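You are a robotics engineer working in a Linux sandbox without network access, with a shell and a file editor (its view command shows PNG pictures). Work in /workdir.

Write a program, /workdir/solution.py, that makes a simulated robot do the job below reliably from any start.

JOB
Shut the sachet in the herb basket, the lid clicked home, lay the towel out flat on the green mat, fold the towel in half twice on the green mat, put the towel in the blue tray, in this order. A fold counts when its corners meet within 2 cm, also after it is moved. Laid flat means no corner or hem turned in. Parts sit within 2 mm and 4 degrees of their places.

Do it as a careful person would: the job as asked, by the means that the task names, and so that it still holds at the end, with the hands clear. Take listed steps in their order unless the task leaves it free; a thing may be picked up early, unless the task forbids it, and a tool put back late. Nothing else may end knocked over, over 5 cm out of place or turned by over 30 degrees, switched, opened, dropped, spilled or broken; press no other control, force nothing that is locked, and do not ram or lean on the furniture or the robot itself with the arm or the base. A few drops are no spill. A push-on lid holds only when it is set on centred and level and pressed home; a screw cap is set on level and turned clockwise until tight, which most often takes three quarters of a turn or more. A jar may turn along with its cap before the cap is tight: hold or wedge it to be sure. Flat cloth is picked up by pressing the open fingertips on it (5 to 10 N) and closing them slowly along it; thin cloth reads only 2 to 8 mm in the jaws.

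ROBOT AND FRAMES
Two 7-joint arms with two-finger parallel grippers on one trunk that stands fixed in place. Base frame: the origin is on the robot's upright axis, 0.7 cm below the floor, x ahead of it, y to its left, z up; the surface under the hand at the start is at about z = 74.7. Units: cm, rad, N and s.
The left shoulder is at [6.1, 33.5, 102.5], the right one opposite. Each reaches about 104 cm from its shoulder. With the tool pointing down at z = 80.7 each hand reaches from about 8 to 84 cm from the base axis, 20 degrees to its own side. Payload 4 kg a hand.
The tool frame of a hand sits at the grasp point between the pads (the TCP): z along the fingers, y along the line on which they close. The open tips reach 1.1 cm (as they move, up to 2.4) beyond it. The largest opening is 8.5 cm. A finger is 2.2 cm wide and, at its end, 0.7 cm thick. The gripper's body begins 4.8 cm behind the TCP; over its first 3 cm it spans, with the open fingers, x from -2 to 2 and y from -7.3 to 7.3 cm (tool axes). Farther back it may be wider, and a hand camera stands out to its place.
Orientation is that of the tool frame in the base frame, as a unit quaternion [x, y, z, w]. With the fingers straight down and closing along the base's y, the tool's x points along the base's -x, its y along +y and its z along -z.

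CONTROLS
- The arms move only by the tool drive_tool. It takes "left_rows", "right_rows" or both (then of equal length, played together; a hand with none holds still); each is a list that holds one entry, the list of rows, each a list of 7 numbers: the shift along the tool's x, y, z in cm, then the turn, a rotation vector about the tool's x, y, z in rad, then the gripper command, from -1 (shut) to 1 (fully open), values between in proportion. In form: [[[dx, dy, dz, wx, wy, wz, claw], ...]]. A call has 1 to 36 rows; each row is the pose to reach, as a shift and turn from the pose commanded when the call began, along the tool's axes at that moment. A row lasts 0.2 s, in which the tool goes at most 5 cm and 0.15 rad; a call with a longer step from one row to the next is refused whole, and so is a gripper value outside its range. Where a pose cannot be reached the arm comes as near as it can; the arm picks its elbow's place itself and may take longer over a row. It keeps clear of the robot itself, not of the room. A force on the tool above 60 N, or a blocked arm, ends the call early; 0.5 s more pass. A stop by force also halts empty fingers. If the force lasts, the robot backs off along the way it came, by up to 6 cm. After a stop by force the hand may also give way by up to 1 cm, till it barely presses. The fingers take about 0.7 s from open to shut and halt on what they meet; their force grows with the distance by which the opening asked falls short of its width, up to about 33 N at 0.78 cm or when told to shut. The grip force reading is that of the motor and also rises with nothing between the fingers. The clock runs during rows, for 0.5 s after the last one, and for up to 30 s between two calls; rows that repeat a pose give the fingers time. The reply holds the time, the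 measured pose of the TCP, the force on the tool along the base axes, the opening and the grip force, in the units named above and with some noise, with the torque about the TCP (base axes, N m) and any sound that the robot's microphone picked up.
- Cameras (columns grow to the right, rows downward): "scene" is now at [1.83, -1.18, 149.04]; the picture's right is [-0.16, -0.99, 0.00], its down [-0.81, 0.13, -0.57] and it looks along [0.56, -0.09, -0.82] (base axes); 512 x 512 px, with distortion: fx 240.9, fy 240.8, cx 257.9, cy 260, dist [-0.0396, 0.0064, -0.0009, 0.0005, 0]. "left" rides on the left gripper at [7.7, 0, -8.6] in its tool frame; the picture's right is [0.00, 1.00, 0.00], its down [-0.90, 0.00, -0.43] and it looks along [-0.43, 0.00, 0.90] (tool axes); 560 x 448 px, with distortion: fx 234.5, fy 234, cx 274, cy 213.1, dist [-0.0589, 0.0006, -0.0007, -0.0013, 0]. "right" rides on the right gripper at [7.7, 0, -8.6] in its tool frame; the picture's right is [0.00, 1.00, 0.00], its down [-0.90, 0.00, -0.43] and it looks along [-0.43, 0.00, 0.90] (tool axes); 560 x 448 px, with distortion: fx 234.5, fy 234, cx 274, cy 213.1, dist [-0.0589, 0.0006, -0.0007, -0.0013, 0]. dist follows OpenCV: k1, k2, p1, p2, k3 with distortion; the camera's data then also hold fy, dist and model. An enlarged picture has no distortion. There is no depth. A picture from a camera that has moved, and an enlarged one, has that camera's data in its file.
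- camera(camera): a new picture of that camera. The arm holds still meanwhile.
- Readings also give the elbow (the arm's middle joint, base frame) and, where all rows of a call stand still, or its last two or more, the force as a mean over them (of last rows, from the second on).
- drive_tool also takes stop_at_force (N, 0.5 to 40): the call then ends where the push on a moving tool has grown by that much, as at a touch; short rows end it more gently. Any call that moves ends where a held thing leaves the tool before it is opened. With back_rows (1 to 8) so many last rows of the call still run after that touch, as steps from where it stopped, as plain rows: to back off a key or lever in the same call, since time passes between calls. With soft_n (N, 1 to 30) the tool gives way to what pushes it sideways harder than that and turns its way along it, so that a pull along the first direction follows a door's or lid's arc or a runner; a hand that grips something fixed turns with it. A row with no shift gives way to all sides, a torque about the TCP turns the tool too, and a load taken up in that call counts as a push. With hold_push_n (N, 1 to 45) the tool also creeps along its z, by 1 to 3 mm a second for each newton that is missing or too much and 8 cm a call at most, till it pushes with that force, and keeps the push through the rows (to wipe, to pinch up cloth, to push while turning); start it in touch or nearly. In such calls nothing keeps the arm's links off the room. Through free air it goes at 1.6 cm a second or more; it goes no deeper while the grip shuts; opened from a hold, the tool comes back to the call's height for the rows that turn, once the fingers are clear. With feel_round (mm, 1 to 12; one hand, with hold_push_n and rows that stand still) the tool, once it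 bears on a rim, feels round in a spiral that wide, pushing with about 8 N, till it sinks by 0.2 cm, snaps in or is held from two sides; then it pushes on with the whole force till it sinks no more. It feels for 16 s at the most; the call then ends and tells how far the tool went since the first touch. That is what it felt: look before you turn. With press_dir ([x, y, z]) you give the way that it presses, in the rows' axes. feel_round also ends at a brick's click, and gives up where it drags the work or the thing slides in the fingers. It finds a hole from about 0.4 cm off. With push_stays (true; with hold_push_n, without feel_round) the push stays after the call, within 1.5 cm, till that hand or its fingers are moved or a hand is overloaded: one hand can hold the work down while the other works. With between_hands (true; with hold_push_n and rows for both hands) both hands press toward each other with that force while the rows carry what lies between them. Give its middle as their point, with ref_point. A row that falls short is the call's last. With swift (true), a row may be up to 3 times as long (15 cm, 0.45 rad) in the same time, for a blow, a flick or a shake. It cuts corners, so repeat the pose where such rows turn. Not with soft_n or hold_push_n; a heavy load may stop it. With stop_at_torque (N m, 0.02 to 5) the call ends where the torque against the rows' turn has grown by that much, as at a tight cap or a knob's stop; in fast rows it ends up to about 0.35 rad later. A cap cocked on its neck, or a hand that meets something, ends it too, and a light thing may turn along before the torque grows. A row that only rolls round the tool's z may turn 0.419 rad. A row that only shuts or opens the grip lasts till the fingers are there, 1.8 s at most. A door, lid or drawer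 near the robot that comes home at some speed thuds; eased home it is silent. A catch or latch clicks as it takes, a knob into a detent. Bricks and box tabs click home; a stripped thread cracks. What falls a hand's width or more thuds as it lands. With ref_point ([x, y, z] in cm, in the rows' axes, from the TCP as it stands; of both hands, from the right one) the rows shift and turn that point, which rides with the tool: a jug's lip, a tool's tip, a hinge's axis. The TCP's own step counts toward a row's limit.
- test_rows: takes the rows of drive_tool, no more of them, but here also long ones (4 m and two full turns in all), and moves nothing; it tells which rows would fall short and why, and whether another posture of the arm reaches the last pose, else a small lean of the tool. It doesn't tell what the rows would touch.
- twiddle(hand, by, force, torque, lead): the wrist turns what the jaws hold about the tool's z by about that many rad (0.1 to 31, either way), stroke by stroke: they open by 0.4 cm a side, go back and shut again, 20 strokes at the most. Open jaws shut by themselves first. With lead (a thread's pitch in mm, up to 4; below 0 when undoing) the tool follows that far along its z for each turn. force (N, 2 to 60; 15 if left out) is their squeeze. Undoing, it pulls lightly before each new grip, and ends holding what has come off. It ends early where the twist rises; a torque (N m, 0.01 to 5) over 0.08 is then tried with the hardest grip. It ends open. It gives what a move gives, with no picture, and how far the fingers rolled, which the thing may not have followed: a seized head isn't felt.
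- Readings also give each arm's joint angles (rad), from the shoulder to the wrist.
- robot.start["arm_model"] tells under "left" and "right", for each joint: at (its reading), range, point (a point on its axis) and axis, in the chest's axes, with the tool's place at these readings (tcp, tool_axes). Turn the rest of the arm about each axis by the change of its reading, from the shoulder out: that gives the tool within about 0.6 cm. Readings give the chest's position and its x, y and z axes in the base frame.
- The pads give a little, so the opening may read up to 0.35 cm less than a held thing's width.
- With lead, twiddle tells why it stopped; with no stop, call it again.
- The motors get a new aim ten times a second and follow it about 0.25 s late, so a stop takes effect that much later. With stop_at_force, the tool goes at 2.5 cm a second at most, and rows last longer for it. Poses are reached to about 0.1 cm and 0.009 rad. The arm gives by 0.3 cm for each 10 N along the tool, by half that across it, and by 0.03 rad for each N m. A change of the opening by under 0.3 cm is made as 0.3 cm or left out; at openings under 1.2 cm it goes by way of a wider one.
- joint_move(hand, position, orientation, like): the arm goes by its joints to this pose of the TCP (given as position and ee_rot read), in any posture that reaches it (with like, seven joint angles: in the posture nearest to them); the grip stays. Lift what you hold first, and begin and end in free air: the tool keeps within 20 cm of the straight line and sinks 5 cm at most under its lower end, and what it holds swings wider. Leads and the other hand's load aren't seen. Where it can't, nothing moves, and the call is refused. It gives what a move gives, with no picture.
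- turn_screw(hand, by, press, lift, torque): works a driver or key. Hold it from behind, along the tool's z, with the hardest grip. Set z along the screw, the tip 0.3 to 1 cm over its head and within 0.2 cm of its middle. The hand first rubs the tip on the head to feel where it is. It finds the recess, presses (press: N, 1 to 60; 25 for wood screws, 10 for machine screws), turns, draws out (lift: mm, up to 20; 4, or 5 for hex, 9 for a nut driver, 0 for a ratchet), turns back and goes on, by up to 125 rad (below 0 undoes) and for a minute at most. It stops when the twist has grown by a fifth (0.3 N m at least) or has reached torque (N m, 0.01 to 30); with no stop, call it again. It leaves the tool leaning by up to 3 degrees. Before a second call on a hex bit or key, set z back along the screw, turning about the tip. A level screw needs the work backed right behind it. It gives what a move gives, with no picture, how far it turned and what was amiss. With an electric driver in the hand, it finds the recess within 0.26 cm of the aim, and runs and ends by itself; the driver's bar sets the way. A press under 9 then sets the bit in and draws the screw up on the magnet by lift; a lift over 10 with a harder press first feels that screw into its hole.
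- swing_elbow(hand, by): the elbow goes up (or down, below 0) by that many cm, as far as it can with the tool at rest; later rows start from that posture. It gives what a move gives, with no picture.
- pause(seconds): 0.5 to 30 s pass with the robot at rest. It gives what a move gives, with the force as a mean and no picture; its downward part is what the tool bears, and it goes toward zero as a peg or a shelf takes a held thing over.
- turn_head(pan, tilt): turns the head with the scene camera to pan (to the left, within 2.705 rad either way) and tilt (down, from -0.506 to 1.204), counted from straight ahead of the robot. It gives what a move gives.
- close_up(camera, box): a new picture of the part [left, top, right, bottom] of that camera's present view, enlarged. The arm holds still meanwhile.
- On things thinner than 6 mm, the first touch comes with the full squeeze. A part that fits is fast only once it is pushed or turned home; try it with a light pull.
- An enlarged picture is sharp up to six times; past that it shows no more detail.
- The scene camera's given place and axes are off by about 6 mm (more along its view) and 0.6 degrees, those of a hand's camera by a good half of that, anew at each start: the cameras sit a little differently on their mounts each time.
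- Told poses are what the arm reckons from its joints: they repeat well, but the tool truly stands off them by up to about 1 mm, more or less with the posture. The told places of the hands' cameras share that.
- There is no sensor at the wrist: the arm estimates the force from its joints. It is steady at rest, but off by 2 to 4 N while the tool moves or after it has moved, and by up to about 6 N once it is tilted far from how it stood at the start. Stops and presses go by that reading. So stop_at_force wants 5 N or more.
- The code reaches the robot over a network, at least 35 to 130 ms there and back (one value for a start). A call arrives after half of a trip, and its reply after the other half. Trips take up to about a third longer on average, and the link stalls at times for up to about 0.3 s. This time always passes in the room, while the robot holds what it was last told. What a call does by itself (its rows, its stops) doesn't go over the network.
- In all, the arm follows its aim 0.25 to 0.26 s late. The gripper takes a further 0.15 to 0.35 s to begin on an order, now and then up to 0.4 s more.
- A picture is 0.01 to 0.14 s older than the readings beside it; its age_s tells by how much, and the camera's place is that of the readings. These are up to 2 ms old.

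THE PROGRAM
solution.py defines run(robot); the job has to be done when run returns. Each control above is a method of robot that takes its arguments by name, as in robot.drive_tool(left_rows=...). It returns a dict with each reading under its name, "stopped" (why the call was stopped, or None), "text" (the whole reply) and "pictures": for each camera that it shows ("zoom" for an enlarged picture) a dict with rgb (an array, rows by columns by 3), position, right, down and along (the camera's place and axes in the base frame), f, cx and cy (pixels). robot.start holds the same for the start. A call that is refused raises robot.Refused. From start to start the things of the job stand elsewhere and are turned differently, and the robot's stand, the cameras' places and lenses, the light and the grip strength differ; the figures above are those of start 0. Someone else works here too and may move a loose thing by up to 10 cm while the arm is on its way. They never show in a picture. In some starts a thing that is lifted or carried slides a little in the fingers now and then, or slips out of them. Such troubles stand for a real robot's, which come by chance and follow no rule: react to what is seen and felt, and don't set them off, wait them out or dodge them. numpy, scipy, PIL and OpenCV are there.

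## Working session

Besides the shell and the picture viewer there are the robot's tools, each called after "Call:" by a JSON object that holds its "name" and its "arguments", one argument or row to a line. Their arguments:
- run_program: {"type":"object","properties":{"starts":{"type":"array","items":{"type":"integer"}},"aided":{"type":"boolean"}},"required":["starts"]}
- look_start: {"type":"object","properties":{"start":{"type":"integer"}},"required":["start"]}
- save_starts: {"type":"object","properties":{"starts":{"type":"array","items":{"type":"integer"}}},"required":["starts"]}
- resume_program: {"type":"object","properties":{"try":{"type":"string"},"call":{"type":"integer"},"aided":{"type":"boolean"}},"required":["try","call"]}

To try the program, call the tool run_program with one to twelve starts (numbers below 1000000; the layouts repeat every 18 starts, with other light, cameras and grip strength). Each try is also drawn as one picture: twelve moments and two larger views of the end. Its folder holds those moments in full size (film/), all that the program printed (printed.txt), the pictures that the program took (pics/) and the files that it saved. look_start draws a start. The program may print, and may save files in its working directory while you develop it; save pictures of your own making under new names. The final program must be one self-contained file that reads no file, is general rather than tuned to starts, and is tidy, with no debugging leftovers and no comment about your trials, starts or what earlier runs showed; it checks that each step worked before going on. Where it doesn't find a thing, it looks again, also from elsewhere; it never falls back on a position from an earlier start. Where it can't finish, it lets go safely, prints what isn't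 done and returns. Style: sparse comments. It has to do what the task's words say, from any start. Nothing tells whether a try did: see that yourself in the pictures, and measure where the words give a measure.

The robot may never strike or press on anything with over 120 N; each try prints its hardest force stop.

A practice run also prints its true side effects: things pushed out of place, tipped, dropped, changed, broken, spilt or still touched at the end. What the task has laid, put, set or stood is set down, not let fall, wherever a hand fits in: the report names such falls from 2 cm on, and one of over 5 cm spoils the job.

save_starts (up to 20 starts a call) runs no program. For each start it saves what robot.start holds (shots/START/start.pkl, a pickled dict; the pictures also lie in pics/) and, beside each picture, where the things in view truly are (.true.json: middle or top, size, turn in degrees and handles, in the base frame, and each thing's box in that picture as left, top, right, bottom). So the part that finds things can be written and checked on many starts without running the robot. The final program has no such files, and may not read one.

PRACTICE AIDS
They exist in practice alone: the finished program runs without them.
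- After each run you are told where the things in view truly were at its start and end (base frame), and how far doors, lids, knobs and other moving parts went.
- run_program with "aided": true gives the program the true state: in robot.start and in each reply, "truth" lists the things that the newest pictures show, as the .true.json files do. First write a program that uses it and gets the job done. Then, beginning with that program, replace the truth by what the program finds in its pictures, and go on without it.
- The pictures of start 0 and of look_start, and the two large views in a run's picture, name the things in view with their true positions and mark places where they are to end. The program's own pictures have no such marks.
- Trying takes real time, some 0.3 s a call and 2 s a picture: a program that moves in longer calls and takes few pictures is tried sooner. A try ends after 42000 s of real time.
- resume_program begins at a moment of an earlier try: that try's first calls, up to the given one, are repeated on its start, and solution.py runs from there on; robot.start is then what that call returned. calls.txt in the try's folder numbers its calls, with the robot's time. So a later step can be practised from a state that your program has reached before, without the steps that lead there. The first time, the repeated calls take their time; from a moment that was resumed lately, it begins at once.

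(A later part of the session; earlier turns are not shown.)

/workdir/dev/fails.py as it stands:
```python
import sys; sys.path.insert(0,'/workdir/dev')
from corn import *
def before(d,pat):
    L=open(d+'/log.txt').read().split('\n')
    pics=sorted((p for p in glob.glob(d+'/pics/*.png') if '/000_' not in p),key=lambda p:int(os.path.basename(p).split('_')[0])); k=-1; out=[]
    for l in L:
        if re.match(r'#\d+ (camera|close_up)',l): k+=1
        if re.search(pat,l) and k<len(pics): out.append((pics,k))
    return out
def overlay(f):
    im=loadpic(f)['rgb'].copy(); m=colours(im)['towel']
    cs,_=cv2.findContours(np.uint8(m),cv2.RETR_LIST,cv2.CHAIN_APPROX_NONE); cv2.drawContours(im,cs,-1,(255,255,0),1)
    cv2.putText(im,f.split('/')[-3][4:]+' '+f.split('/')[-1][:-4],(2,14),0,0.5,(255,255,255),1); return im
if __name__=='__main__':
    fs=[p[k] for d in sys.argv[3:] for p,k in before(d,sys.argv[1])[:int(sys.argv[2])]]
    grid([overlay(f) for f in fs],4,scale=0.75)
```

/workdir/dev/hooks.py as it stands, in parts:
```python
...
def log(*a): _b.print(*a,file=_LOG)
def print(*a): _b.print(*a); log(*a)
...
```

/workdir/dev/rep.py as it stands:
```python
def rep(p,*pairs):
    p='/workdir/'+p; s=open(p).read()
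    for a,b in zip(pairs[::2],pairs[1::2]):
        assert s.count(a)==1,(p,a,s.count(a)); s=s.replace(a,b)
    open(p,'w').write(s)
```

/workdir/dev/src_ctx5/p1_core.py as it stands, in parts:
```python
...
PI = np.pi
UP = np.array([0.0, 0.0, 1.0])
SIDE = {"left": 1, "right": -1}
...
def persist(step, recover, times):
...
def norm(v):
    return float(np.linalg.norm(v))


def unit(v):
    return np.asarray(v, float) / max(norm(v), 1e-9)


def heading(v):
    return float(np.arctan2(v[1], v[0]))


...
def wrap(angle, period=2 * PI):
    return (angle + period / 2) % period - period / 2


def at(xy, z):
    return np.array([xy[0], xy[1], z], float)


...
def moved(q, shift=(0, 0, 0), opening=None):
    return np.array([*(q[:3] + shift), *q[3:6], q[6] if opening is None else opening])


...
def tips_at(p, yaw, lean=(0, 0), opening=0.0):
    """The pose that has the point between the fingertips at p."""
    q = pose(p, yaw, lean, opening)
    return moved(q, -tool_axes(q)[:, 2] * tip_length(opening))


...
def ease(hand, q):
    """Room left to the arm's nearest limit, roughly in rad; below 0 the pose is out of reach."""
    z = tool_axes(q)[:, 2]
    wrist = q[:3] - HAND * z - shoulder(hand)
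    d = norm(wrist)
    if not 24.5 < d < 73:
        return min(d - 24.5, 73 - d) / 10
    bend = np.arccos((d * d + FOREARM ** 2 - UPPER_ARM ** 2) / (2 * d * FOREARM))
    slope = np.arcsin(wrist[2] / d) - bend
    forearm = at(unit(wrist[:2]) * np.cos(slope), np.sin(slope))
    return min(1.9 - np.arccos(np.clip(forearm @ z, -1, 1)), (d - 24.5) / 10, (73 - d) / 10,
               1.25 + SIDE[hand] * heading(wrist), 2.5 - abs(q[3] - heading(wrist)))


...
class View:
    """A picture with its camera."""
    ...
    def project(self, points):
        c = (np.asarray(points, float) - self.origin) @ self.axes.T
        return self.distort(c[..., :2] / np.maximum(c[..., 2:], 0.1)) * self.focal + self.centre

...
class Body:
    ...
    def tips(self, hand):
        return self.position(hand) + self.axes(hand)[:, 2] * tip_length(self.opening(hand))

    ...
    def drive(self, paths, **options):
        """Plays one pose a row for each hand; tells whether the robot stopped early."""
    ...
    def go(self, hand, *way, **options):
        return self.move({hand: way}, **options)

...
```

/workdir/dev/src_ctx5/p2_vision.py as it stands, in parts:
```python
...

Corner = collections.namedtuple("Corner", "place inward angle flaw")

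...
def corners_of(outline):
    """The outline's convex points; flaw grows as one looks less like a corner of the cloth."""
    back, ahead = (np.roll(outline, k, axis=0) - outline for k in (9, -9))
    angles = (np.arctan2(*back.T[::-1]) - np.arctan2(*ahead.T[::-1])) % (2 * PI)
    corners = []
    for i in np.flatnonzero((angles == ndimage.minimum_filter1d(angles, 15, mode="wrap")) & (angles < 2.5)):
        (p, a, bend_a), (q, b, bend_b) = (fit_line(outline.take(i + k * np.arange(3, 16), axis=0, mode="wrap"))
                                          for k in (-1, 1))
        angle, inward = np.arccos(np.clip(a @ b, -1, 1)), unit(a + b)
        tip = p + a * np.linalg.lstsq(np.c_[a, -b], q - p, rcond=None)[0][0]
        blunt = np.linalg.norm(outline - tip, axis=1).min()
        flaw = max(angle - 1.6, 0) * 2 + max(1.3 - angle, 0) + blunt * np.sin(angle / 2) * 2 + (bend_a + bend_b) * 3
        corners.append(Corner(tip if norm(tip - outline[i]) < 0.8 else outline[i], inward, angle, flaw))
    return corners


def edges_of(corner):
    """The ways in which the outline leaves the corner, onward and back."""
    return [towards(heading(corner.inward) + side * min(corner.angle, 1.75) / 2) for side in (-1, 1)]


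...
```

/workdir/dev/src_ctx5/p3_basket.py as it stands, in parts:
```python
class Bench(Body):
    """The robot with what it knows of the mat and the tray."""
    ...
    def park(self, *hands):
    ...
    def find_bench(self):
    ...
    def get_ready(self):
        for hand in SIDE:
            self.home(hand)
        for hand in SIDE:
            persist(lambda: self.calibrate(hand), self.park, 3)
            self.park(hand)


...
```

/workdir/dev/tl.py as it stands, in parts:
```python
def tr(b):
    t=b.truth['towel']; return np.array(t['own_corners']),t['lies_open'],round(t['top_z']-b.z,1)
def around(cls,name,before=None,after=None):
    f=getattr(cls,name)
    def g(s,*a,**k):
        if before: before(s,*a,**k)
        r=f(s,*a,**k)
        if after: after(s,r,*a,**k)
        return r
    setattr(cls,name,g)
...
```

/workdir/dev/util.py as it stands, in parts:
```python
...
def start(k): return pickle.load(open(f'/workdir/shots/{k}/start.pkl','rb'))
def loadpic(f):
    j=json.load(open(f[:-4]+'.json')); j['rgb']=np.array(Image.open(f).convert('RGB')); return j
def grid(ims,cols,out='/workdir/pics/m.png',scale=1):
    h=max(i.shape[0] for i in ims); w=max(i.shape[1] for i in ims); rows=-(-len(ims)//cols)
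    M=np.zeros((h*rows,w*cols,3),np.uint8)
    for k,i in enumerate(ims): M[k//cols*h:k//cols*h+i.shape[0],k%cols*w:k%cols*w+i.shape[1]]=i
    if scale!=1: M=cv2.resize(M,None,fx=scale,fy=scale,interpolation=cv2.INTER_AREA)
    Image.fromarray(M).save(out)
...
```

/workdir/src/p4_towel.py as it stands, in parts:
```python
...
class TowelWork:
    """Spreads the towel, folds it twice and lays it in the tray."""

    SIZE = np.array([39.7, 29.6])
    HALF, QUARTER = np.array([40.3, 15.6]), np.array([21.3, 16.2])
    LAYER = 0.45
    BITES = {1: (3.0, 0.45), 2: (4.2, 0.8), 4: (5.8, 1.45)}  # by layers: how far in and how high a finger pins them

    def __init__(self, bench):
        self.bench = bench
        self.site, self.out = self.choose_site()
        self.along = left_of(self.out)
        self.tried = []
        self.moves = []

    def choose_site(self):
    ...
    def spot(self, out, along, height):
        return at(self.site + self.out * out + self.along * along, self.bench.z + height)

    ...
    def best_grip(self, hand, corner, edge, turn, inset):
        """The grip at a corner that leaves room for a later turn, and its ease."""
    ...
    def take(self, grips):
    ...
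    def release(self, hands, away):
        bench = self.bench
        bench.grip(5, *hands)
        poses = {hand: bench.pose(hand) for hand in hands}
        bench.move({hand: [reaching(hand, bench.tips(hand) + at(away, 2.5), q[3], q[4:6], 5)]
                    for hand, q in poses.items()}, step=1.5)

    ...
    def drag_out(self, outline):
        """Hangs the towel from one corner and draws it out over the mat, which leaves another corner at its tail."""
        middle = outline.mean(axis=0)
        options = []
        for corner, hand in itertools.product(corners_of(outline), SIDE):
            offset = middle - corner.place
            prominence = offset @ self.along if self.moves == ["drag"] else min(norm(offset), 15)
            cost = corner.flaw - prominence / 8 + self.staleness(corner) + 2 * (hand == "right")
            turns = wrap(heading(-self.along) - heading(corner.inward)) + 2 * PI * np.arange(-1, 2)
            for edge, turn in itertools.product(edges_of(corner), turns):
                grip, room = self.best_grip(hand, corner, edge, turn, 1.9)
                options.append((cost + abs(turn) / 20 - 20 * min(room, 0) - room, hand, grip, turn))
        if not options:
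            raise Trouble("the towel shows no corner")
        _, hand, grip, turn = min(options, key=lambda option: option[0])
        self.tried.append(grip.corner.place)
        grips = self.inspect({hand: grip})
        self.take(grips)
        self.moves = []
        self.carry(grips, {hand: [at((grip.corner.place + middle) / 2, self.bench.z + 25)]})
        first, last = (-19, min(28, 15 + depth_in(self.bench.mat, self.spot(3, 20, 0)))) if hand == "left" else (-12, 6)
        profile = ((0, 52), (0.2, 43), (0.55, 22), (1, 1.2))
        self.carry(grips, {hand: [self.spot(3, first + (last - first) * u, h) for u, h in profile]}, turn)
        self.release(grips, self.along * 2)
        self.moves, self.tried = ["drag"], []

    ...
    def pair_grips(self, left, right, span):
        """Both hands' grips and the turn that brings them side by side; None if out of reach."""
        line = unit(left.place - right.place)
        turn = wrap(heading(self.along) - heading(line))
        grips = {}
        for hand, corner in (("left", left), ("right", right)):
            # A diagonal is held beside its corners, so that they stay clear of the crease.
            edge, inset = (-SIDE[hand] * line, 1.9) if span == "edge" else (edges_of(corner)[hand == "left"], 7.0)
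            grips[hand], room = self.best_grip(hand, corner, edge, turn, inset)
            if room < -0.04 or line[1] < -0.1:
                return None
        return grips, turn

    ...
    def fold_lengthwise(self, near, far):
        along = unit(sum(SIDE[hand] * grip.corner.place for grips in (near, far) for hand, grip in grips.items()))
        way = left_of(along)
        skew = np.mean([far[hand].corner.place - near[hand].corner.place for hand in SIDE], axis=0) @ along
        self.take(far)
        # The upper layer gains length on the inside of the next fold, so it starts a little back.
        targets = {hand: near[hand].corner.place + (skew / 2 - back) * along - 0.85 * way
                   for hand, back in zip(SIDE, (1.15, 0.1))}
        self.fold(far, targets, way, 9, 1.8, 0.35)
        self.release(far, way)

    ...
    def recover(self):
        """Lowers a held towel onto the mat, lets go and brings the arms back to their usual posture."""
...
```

View /workdir/pics/m.png

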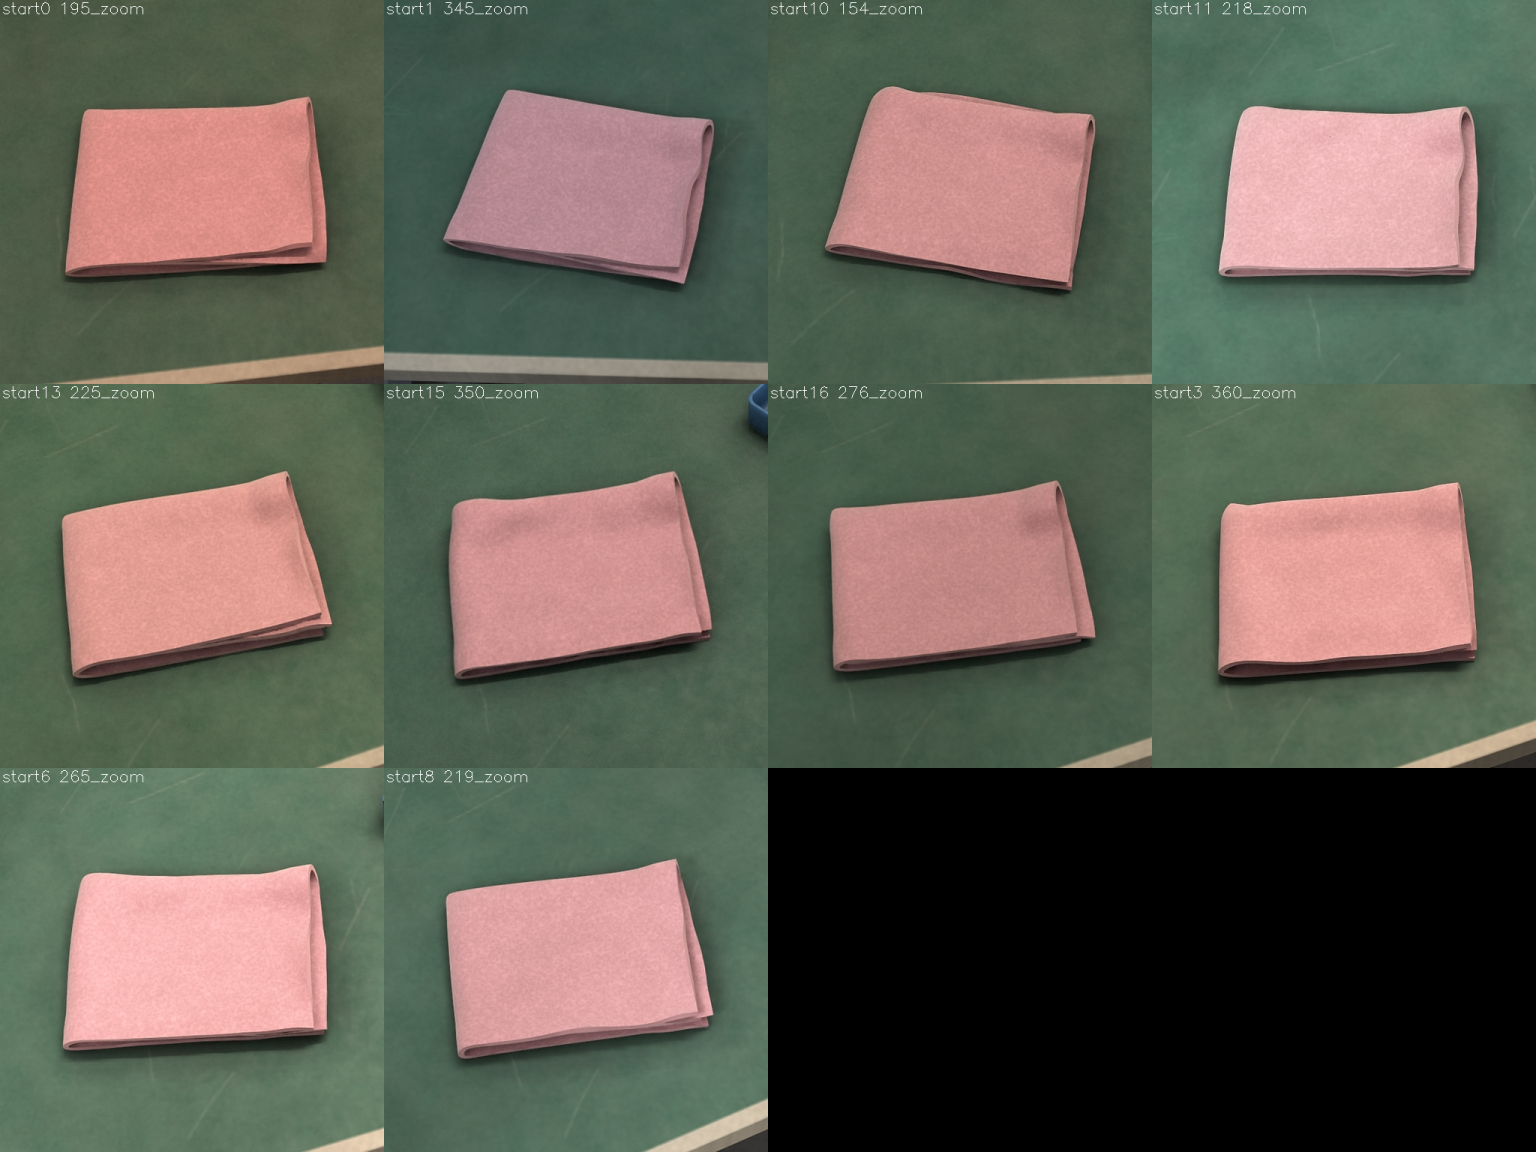

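```bash
cd /workdir && cat > dev/zs.py <<'E'
import re,ast,sys,numpy as np
np.set_printoptions(precision=1,suppress=True,linewidth=200,floatmode='fixed')
for d in sys.argv[1:]:
    o=[];K=None;last=''
    for l in open(d+'/log.txt'):
        if l.startswith('z '): z=float(l.split()[1])
        if l.startswith('>> take'): last=re.sub(r'\+[\d.]+|:c','',l[8:].strip())
        if re.match(r'#\d+ (camera|close_up)',l) and '(' in l: C=np.array(ast.literal_eval(l[l.index('('):])[0])
        if l.startswith('K '): K=ast.literal_eval(l[2:]); o=[K,last,C[K,2]-z]
        if l.startswith(('>> F1','>> F2','>> T')): o+=[l[3:5],C[K,2]-z]
    print(d[5:].ljust(12),*o)
E
python3 dev/zs.py runs/048_* runs/050_*
```

```text
048_start12  [2, 1, 0, 3] l3 r0 [0.4 0.2 0.3 0.2] F1 [0.3 0.2 2.7 1.8] F2 [2.1 0.2 0.8 1.3] T  [2.9 0.6 1.0 1.4]
048_start14  [3, 0, 1, 2] l3 r0 [0.9 0.3 0.5 0.3] F1 [0.9 0.3 1.2 2.5] F2 [2.1 0.3 0.9 1.3] T  [2.3 0.7 0.9 1.1]
048_start17  [0, 3, 2, 1] l0 r3 [0.4 0.2 0.5 0.2] F1 [0.3 0.2 1.4 2.8] F2 [2.7 0.2 0.7 1.2] T  [2.8 0.6 0.9 1.2]
048_start18  [2, 1, 0, 3] l2 r1 [1.3 0.4 0.4 0.4] F1 [1.0 0.4 2.9 1.9] F2 [2.4 0.4 1.2 1.7] T  [2.8 0.8 1.3 1.6]
048_start19  [2, 1, 0, 3] l2 r1 [0.6 0.3 0.3 0.6] F1 [0.6 0.3 2.0 2.2] F2 [2.1 0.3 1.0 0.9] T  [2.5 0.7 1.2 1.3]
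048_start20  [0, 3, 2, 1] l0 r3 [0.4 0.3 0.8 0.3] F1 [0.3 0.3 1.4 2.6] F2 [2.5 0.3 0.8 1.0] T  [3.0 0.7 1.2 1.3]
048_start21  [2, 1, 0, 3] l3 r0 [0.5 0.2 0.4 0.4] F1 [0.4 0.2 2.8 1.8] F2 [2.5 0.2 1.0 1.5] T  [2.8 0.7 0.9 1.2]
048_start23  [0, 3, 2, 1] l0 r3 [0.3 0.3 0.3 1.0] F1 [0.3 0.3 1.8 2.4] F2 [2.5 0.3 0.9 1.6] T  [2.7 0.7 1.3 1.7]
048_start24  [0, 3, 2, 1] l1 r2 [0.4 0.4 0.4 0.4] F1 [0.4 0.4 1.5 2.2] F2 [3.2 0.4 0.9 1.6] T  [3.2 0.7 1.1 1.5]
048_start4   [2, 1, 0, 3] l2 r1 [0.7 0.6 0.6 0.4] F1 [0.4 0.4 2.6 2.0] F2 [2.3 0.4 1.0 1.1] T  [2.7 0.8 1.3 1.4]
048_start7   [2, 1, 0, 3] l2 r1 [0.2 0.8 0.2 0.4] F1 [0.2 0.6 2.9 1.9] F2 [2.2 0.2 1.1 1.2] T  [2.8 0.7 1.5 1.4]
048_start9   [0, 3, 2, 1] l0 r3 [0.9 0.3 0.4 0.3] F1 [0.7 0.3 1.8 2.6] F2 [2.7 0.3 0.8 1.1] T  [2.8 0.7 1.1 0.9]
050_start0   [0, 3, 2, 1] l1 r2 [0.3 0.3 1.4 0.4] F1 [0.3 0.3 1.0 2.2] F2 [3.0 0.3 0.8 0.9] T  [3.2 0.7 1.0 1.0]
050_start1   [2, 1, 0, 3] l3 r0 [0.4 0.3 0.4 0.3] F1 [0.4 0.3 2.7 1.8] F2 [2.5 0.3 0.8 1.2]
050_start10  [3, 0, 1, 2] l3 r0 [0.6 1.1 0.3 0.3] F1 [0.5 0.9 1.9 1.9] F2 [1.7 0.7 1.0 1.2] T  [1.7 0.8 1.0 1.0]
050_start11  [1, 2, 3, 0] l1 r2 [1.3 0.3 0.4 0.3] F1 [1.0 0.3 2.1 1.6] F2 [2.5 0.3 1.0 1.5] T  [2.7 0.7 1.2 1.6]
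050_start13  [2, 1, 0, 3] l3 r0 [0.2 0.2 0.2 0.2] F1 [0.2 0.2 2.8 1.8] F2 [2.5 0.2 1.0 1.5] T  [2.8 0.7 1.0 1.5]
050_start15  [3, 0, 1, 2] l3 r0 [0.3 0.3 1.7 0.3] F1 [0.3 0.3 1.0 2.5] F2 [2.1 0.3 0.9 1.2] T  [2.5 0.7 1.1 1.6]
050_start16  [2, 1, 0, 3] l2 r1 [0.6 0.4 0.3 0.3] F1 [0.4 0.3 2.7 2.0] F2 [2.3 0.3 0.9 0.8] T  [2.5 0.7 1.3 1.3]
050_start2  
050_start3   [0, 3, 2, 1] l0 r3 [0.3 0.2 1.3 0.3] F1 [0.3 0.2 1.2 2.7] F2 [2.8 0.2 0.8 1.0] T  [3.2 0.7 1.2 1.3]
050_start5  
050_start6   [3, 0, 1, 2] l3 r0 [0.5 0.3 0.3 0.3] F1 [0.5 0.3 2.1 2.6] F2 [2.3 0.3 1.2 1.5] T  [2.6 0.7 1.3 1.6]
050_start8   [0, 3, 2, 1] l0 r3 [0.3 0.2 0.2 0.2] F1 [0.2 0.2 1.8 2.8] F2 [3.0 0.2 1.0 1.5] T  [3.0 0.6 1.2 1.6]
```

```bash
cd /workdir && cat dev/pinches.py | head -40; cat > dev/emp.py <<'E'
import re,sys
for d in sys.argv[1:]:
    L=open(d+'/log.txt').read().split('\n'); z=[float(l.split()[1]) for l in L if l.startswith('z ')][0]
    for i,l in enumerate(L):
        if "towel isn't in the fingers" in l:
            j=max(k for k in range(i) if L[k].startswith('>> take'))
            print(d[5:],L[j][8:],'|',' '.join('%s%.1f%s'%(m[1],float(m[2])-z,'F' if 'FORCE' in x else '') for x in L[j+2:i-2] for m in re.finditer(r'\| (\w) \[[-\d.]+, [-\d.]+, ([\d.]+)\]',x)),'|',re.findall(r'o=([\d.]+)',L[i-1]),i-j)
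E
python3 dev/emp.py runs/048_* runs/050_*
```

```text
import re,sys,glob
for d in sorted(glob.glob(f'/workdir/runs/{sys.argv[1]}_*'),key=lambda s:int(s.split('start')[1])):
    L=open(d+'/log.txt').read().split('\n'); out=[]
    for i,l in enumerate(L):
        if l.startswith('>> take'):
            prev=None
            for j in range(i+1,min(i+12,len(L))):
                if L[j].startswith('>>'): break
                m=re.findall(r'F\[[^\]]*, ([-\d.]+)\] o=([\d.]+) g=([\d.]+)',L[j]); t=re.search(r't=([\d.]+)',L[j])
                if m and float(m[0][1])<2.5:
                    nx=L[j+1]
                    out.append(f"({float(t[1])-prev:.0f}s "+' & '.join(f'F{float(a):.0f} o{b} g{float(c):.0f}' for a,b,c in m)+(' X' if 'left the' in nx or nx.startswith('>>') else '')+')'); break
                if t: prev=float(t[1])
    print(d.split('start')[1],*out)
048_start17 l:c0+0.3 r:c2+0.2 | L2.6F R2.4F L2.8 R2.6 L2.8 R2.6 | ['8.5', '8.31'] 8
048_start19 l:c0+0.3 r:c2+0.1 | L2.5F R2.4 L2.6 R2.6 L2.7 R2.5 | ['8.32', '8.53'] 8
048_start21 l:c0+0.2 r:c2+3.7 | L2.5F R2.4F L2.7 R2.6 L2.7 R2.6 | ['8.51', '8.51'] 8
048_start21 l:c2+0.3 r:c0+3.5 | L3.2F R2.7F L3.3 R2.8 L3.3 R2.9 L25.2 R24.8 L7.4 R7.4 | ['8.29', '8.32'] 10
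048_start23 l:c2+0.3 r:c0+0.2 | L2.5F R2.4F L2.6 R2.6 L2.6 R2.6 | ['8.51', '8.51'] 8
048_start4 l:c0+0.3 r:c2+0.3 | L2.5F R2.5F L2.7 R2.6 L2.7 R2.5 | ['8.47', '8.52'] 8
048_start4 l:c0+2.0 | L3.0F L3.2 L3.2 L3.3 R29.5 L29.2 | ['8.33'] 9
048_start7 l:c0+0.0 r:c2+0.1 | L2.5F R2.5F L2.7 R2.6 L2.7 R2.7 | ['8.51', '8.32'] 8
048_start7 l:c0+0.1 r:c2+0.0 | L2.8F R2.5F L3.0 R2.6 L2.9 R2.6 | ['8.51', '8.28'] 8
050_start11 l:c2+0.3 r:c0+2.8 | L2.7F R2.4F L3.0 R2.6 L3.0 R2.6 | ['8.53', '8.53'] 8
050_start16 l:c0+0.5 r:c2+0.2 | L2.9F R2.6F L3.1 R2.8 L3.1 R2.8 | ['8.52', '8.52'] 8
050_start2 l:c0+0.3 r:c2+0.2 | L2.7F R2.6F L2.8 R2.8 L2.8 R3.0 | ['8.28', '8.52'] 8
050_start3 l:c2+0.2 r:c0+0.1 | L2.5F R2.5F L2.7 R2.6 L2.5 R2.7 | ['8.53', '8.53'] 8
050_start3 l:c0+0.2 r:c2+0.2 | L2.5F R2.5F L2.7 R2.6 L2.7 R2.6 | ['8.53', '8.53'] 8
050_start3 l:c2+2.9 | L3.2F L3.4 L3.3 | ['8.53'] 7
050_start3 l:c2+0.4 | L2.9F L3.0 L3.0 | ['8.29'] 7
050_start3 l:c1+0.4 r:c3+0.2 | L2.8F R2.5F L3.0 R2.8 L3.0 R2.9 | ['8.32', '8.32'] 8
050_start5 l:c0+0.1 r:c2+0.3 | L2.5F R2.5F L2.6 R2.6 L2.7 R2.6 | ['8.52', '8.52'] 8
050_start5 l:c3+0.4 r:c1+0.2 | L2.6F R2.5F L2.8 R2.6 L2.7 R2.5 | ['8.28', '8.52'] 8
050_start5 l:c1+3.6 r:c3+1.7 | L2.5F R2.4F L2.6 R2.6 L2.5 R2.5 L2.7 R2.7 L29.5 R29.3 | ['8.47'] 10
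050_start5 l:c1+3.7 r:c3+2.2 | L2.8F R2.5F L3.0 R2.6 L2.8 R2.6 | ['8.52', '8.28'] 8
050_start5 l:c2+8.3 r:c1+0.1 | L2.5F R2.8F L2.7 R2.9 L2.8 R2.9 L2.7 R3.0 | ['5.04', '4.99'] 9
050_start5 l:c2+8.0 r:c1+0.0 | L2.5F R2.8F L2.6 R2.9 L2.7 R2.8 | ['8.47', '8.52'] 8
```

```bash
cd /workdir && cat > dev/emp.py <<'E'
import sys; sys.path.insert(0,'/workdir/dev')
from fails import *
ims=[]
for d in sys.argv[1:]:
    L=open(d+'/log.txt').read().split('\n'); z=[float(l.split()[1]) for l in L if l.startswith('z ')][0]
    pics=sorted((p for p in glob.glob(d+'/pics/*.png') if '/000_' not in p),key=lambda p:int(os.path.basename(p).split('_')[0])); k=-1; last={}
    for i,l in enumerate(L):
        m=re.match(r'#\d+ (camera|close_up) (\w)',l)
        if m: k+=1; last[m[2].upper()]=pics[min(k,len(pics)-1)]
        if l.startswith('>> take'):
            n=l.count(':c'); 
            if i+3+n>=len(L): continue
            for m in re.finditer(r'\| (\w) (\[.*?\]) F.*? o=([\d.]+)',L[i+3+n]):
                if float(m[3])<0.18:
                    p=loadpic(last[m[1]]); v=View(p); im=p['rgb'].copy(); o=[]
                    for x in L[i+2:i+4+n]:
                        for q in re.finditer(r'\| '+m[1]+r' (\[.*?\]) F(\[.*?\]) o=([\d.]+)',x):
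                            P=ast.literal_eval(q[1]); o.append('%s/%.0f'%(q[3],ast.literal_eval(q[2])[2])); cv2.circle(im,tuple(v.project(at(P,z+0.4)).astype(int).tolist()),4,(255,255,0) if len(o)==1 else (0,0,255),-1)
                    cv2.putText(im,d[5:]+' '+m[1]+' '+' '.join(o),(62,20),0,0.55,(255,255,255),2); ims.append(im[:330,60:500])
grid(ims[:24],5,scale=0.68)
E
python3 dev/emp.py runs/048_* runs/050_*
```

```text
(no output)
```

View /workdir/pics/m.png

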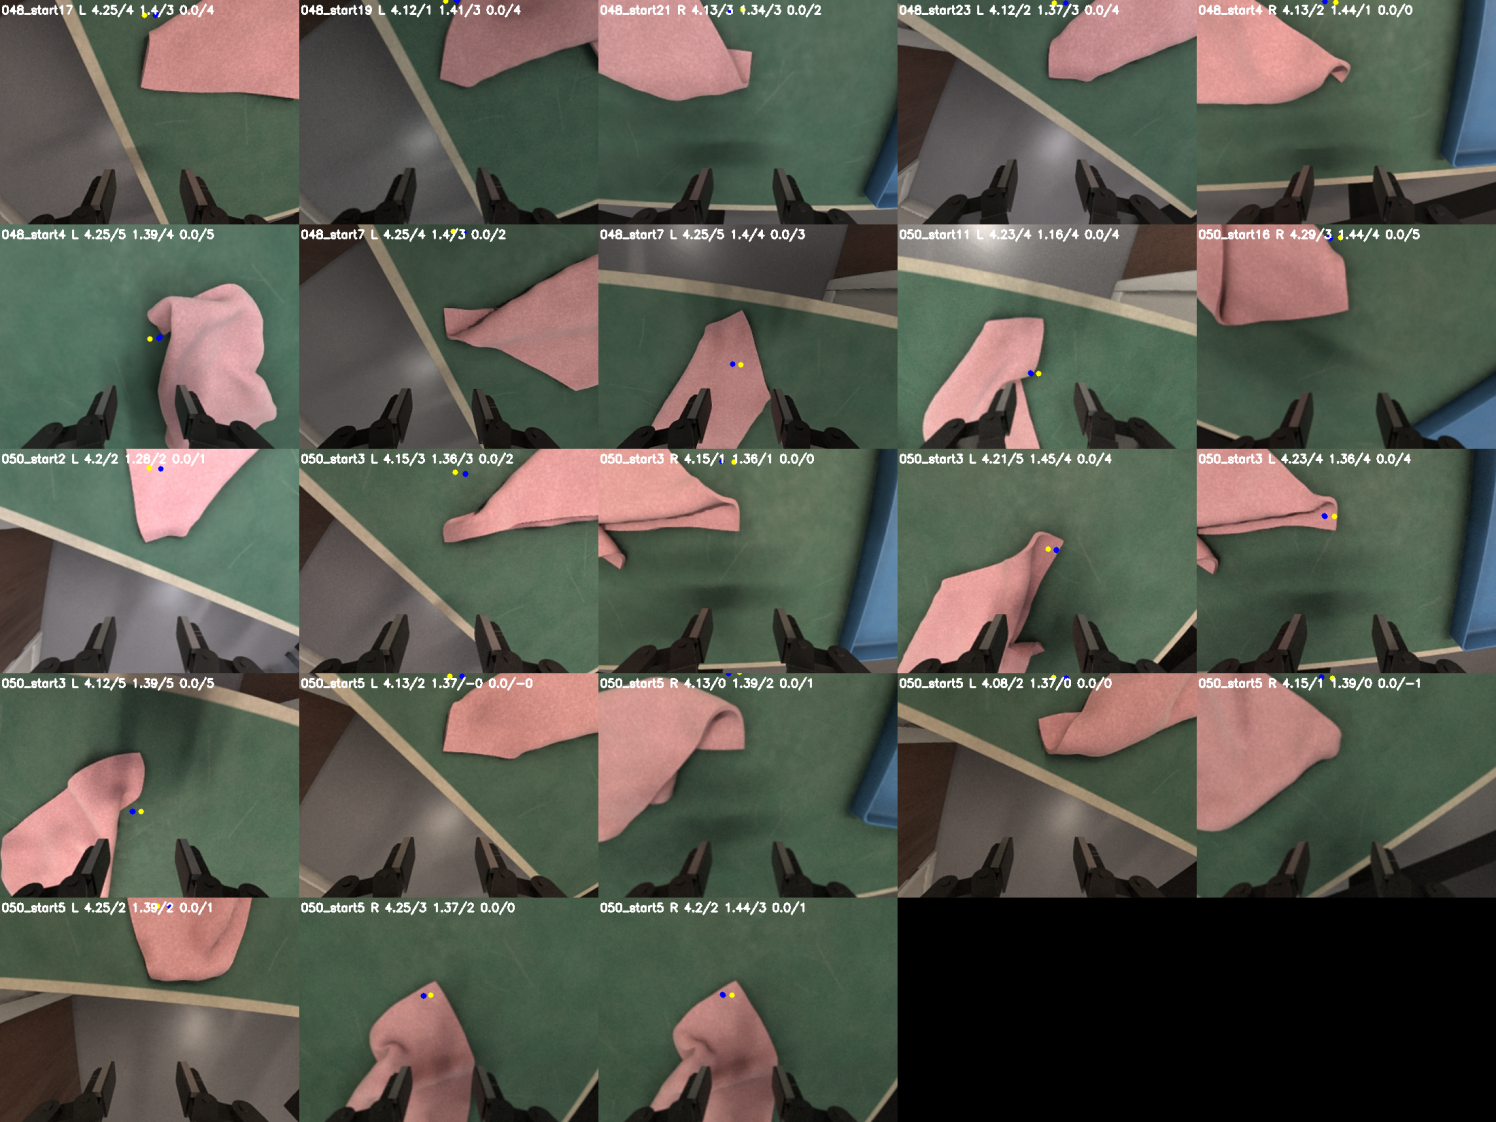

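```bash
cd /workdir && PYTHONPATH=dev python3 - <<'E'
from rep import rep
rep('src/p1_core.py','min(1.9 - np','min(1.65 - np')
rep('src/p2_vision.py','"place inward angle flaw")','"place inward angle flaw flanks")',
'''        corners.append(Corner(tip if norm(tip - outline[i]) < 0.8 else outline[i], inward, angle, flaw))
''','''        place = tip if norm(tip - outline[i]) < 0.8 else outline[i]
        corners.append(Corner(place, inward, angle, flaw, outline.take([i + 35, i - 35], axis=0, mode="wrap") - place))
''')
rep('src/p4_towel.py','''            edge, inset = (-SIDE[hand] * line, 1.9) if span == "edge" else (edges_of(corner)[hand == "left"], 7.0)
            grips[hand], room = self.best_grip(hand, corner, edge, turn, inset)
''','''            offset = -1.9 * SIDE[hand] * line if span == "edge" else corner.flanks[int((hand == "left") != self.NEAR)]
            grips[hand], room = self.best_grip(hand, corner, unit(offset), turn, norm(offset))
''',
'wrap(heading(-self.along) - heading(corner.inward))','wrap(heading(-self.along) + PI * self.FLIP - heading(corner.inward))',
'    LAYER = 0.45\n','    LAYER = 0.45\n    FLIP = NEAR = 0\n',
'''(skew / 2 - back) * along - 0.85 * way
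                   for hand, back in zip(SIDE, (1.15, 0.1))}''','''(skew / 2 - back) * along - 1.4 * way
                   for hand, back in zip(SIDE, (1.1, 0.3))}''')
E
cat dev/t2.py; cat > dev/t5.py <<'E'
LIMIT=1900
_print=print
def print(*a): log(*a)
def _seen(w,o):
    C=tr(w.bench)[0][:,:2]; cs=corners_of(o); s=[]
    for k,p in enumerate(C):
        c=min(cs,key=lambda c:norm(c.place-p))
        if norm(c.place-p)<2.2: s.append('%d:%.1f:%.0f'%(k,c.flaw,(p-w.site)@w.along))
    log('@@ seen',tr(w.bench)[1],*s)
    w.FLIP,w.NEAR=RNG.integers(0,2,2).tolist()
    log('@@ var',w.FLIP,w.NEAR)
around(TowelWork,'flat_edges',_seen)
around(TowelWork,'drag_out',None,lambda w,r,o:log('@@ drag'))
around(TowelWork,'lay_out',None,lambda w,r,g,t,span,m:log('@@',span))
def crumple(w,near):
    b=w.bench; g={'left':near['left']._replace(corner=near['left'].corner._replace(place=w.site+RNG.uniform(-6,6,2)))}
    q=tips_at(at(g['left'].corner.place,b.z),g['left'].yaw,opening=5)
    b.park('right'); b.go('left',moved(q,UP*3)); b.go('left',q,step=0.5,stop_at_force=7); b.drive({'left':[tips_at(at(q,b.tips('left')[2]),q[3],opening=o) for o in (4,3,2,1,0,0,0,0)]})
    y=RNG.uniform(-1.5,1)
    b.go('left',tips_at(at(q,b.z+27),q[3]),tips_at(w.spot(0,4,27),y),tips_at(w.spot(*RNG.uniform(-5,8,2),4),y+RNG.uniform(-1,1)),step=3); w.release(['left'],np.zeros(2)); log('>> crumple')
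def run(robot):
    global RNG; RNG=np.random.default_rng(int(robot.start['left_position'][0]*100))
    b=Bench(robot); b.get_ready(); b.find_bench(); w=TowelWork(b); _run_log(w)
    while True:
        near,far=persist(w.lay_flat,w.recover,30)
        try: crumple(w,near)
        except Trouble: w.recover()
def _run_log(w): log('site',w.site,round(heading(w.out),1))
E
dev/mk.sh dev/tl.py dev/t5.py
```

```text
DIAG=5
LIMIT=1300
def run(robot):
    global DIAG
    b=Bench(robot); b.get_ready()
    DIAG=[4.5,7.0][int(abs(robot.start['left_position'][0])*100)%2]
    log('z',round(b.z,2),b.mount_error['left'],b.mount_error['right']); log('>> DIAG',DIAG)
    w=TowelWork(b); log('site',w.site,round(heading(w.out),1))
    while True:
        try:
            o=w.survey(); _flat(w,o)
            if tr(b)[1]>0.94: w.moves=[]; w.drag_out(o)
            else: w.spread(o)
        except Trouble as e:
            log('>>',e); w.recover()
UNDEFINED RNG in _seen 1224
UNDEFINED RNG in crumple 1235
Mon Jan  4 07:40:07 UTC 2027
```

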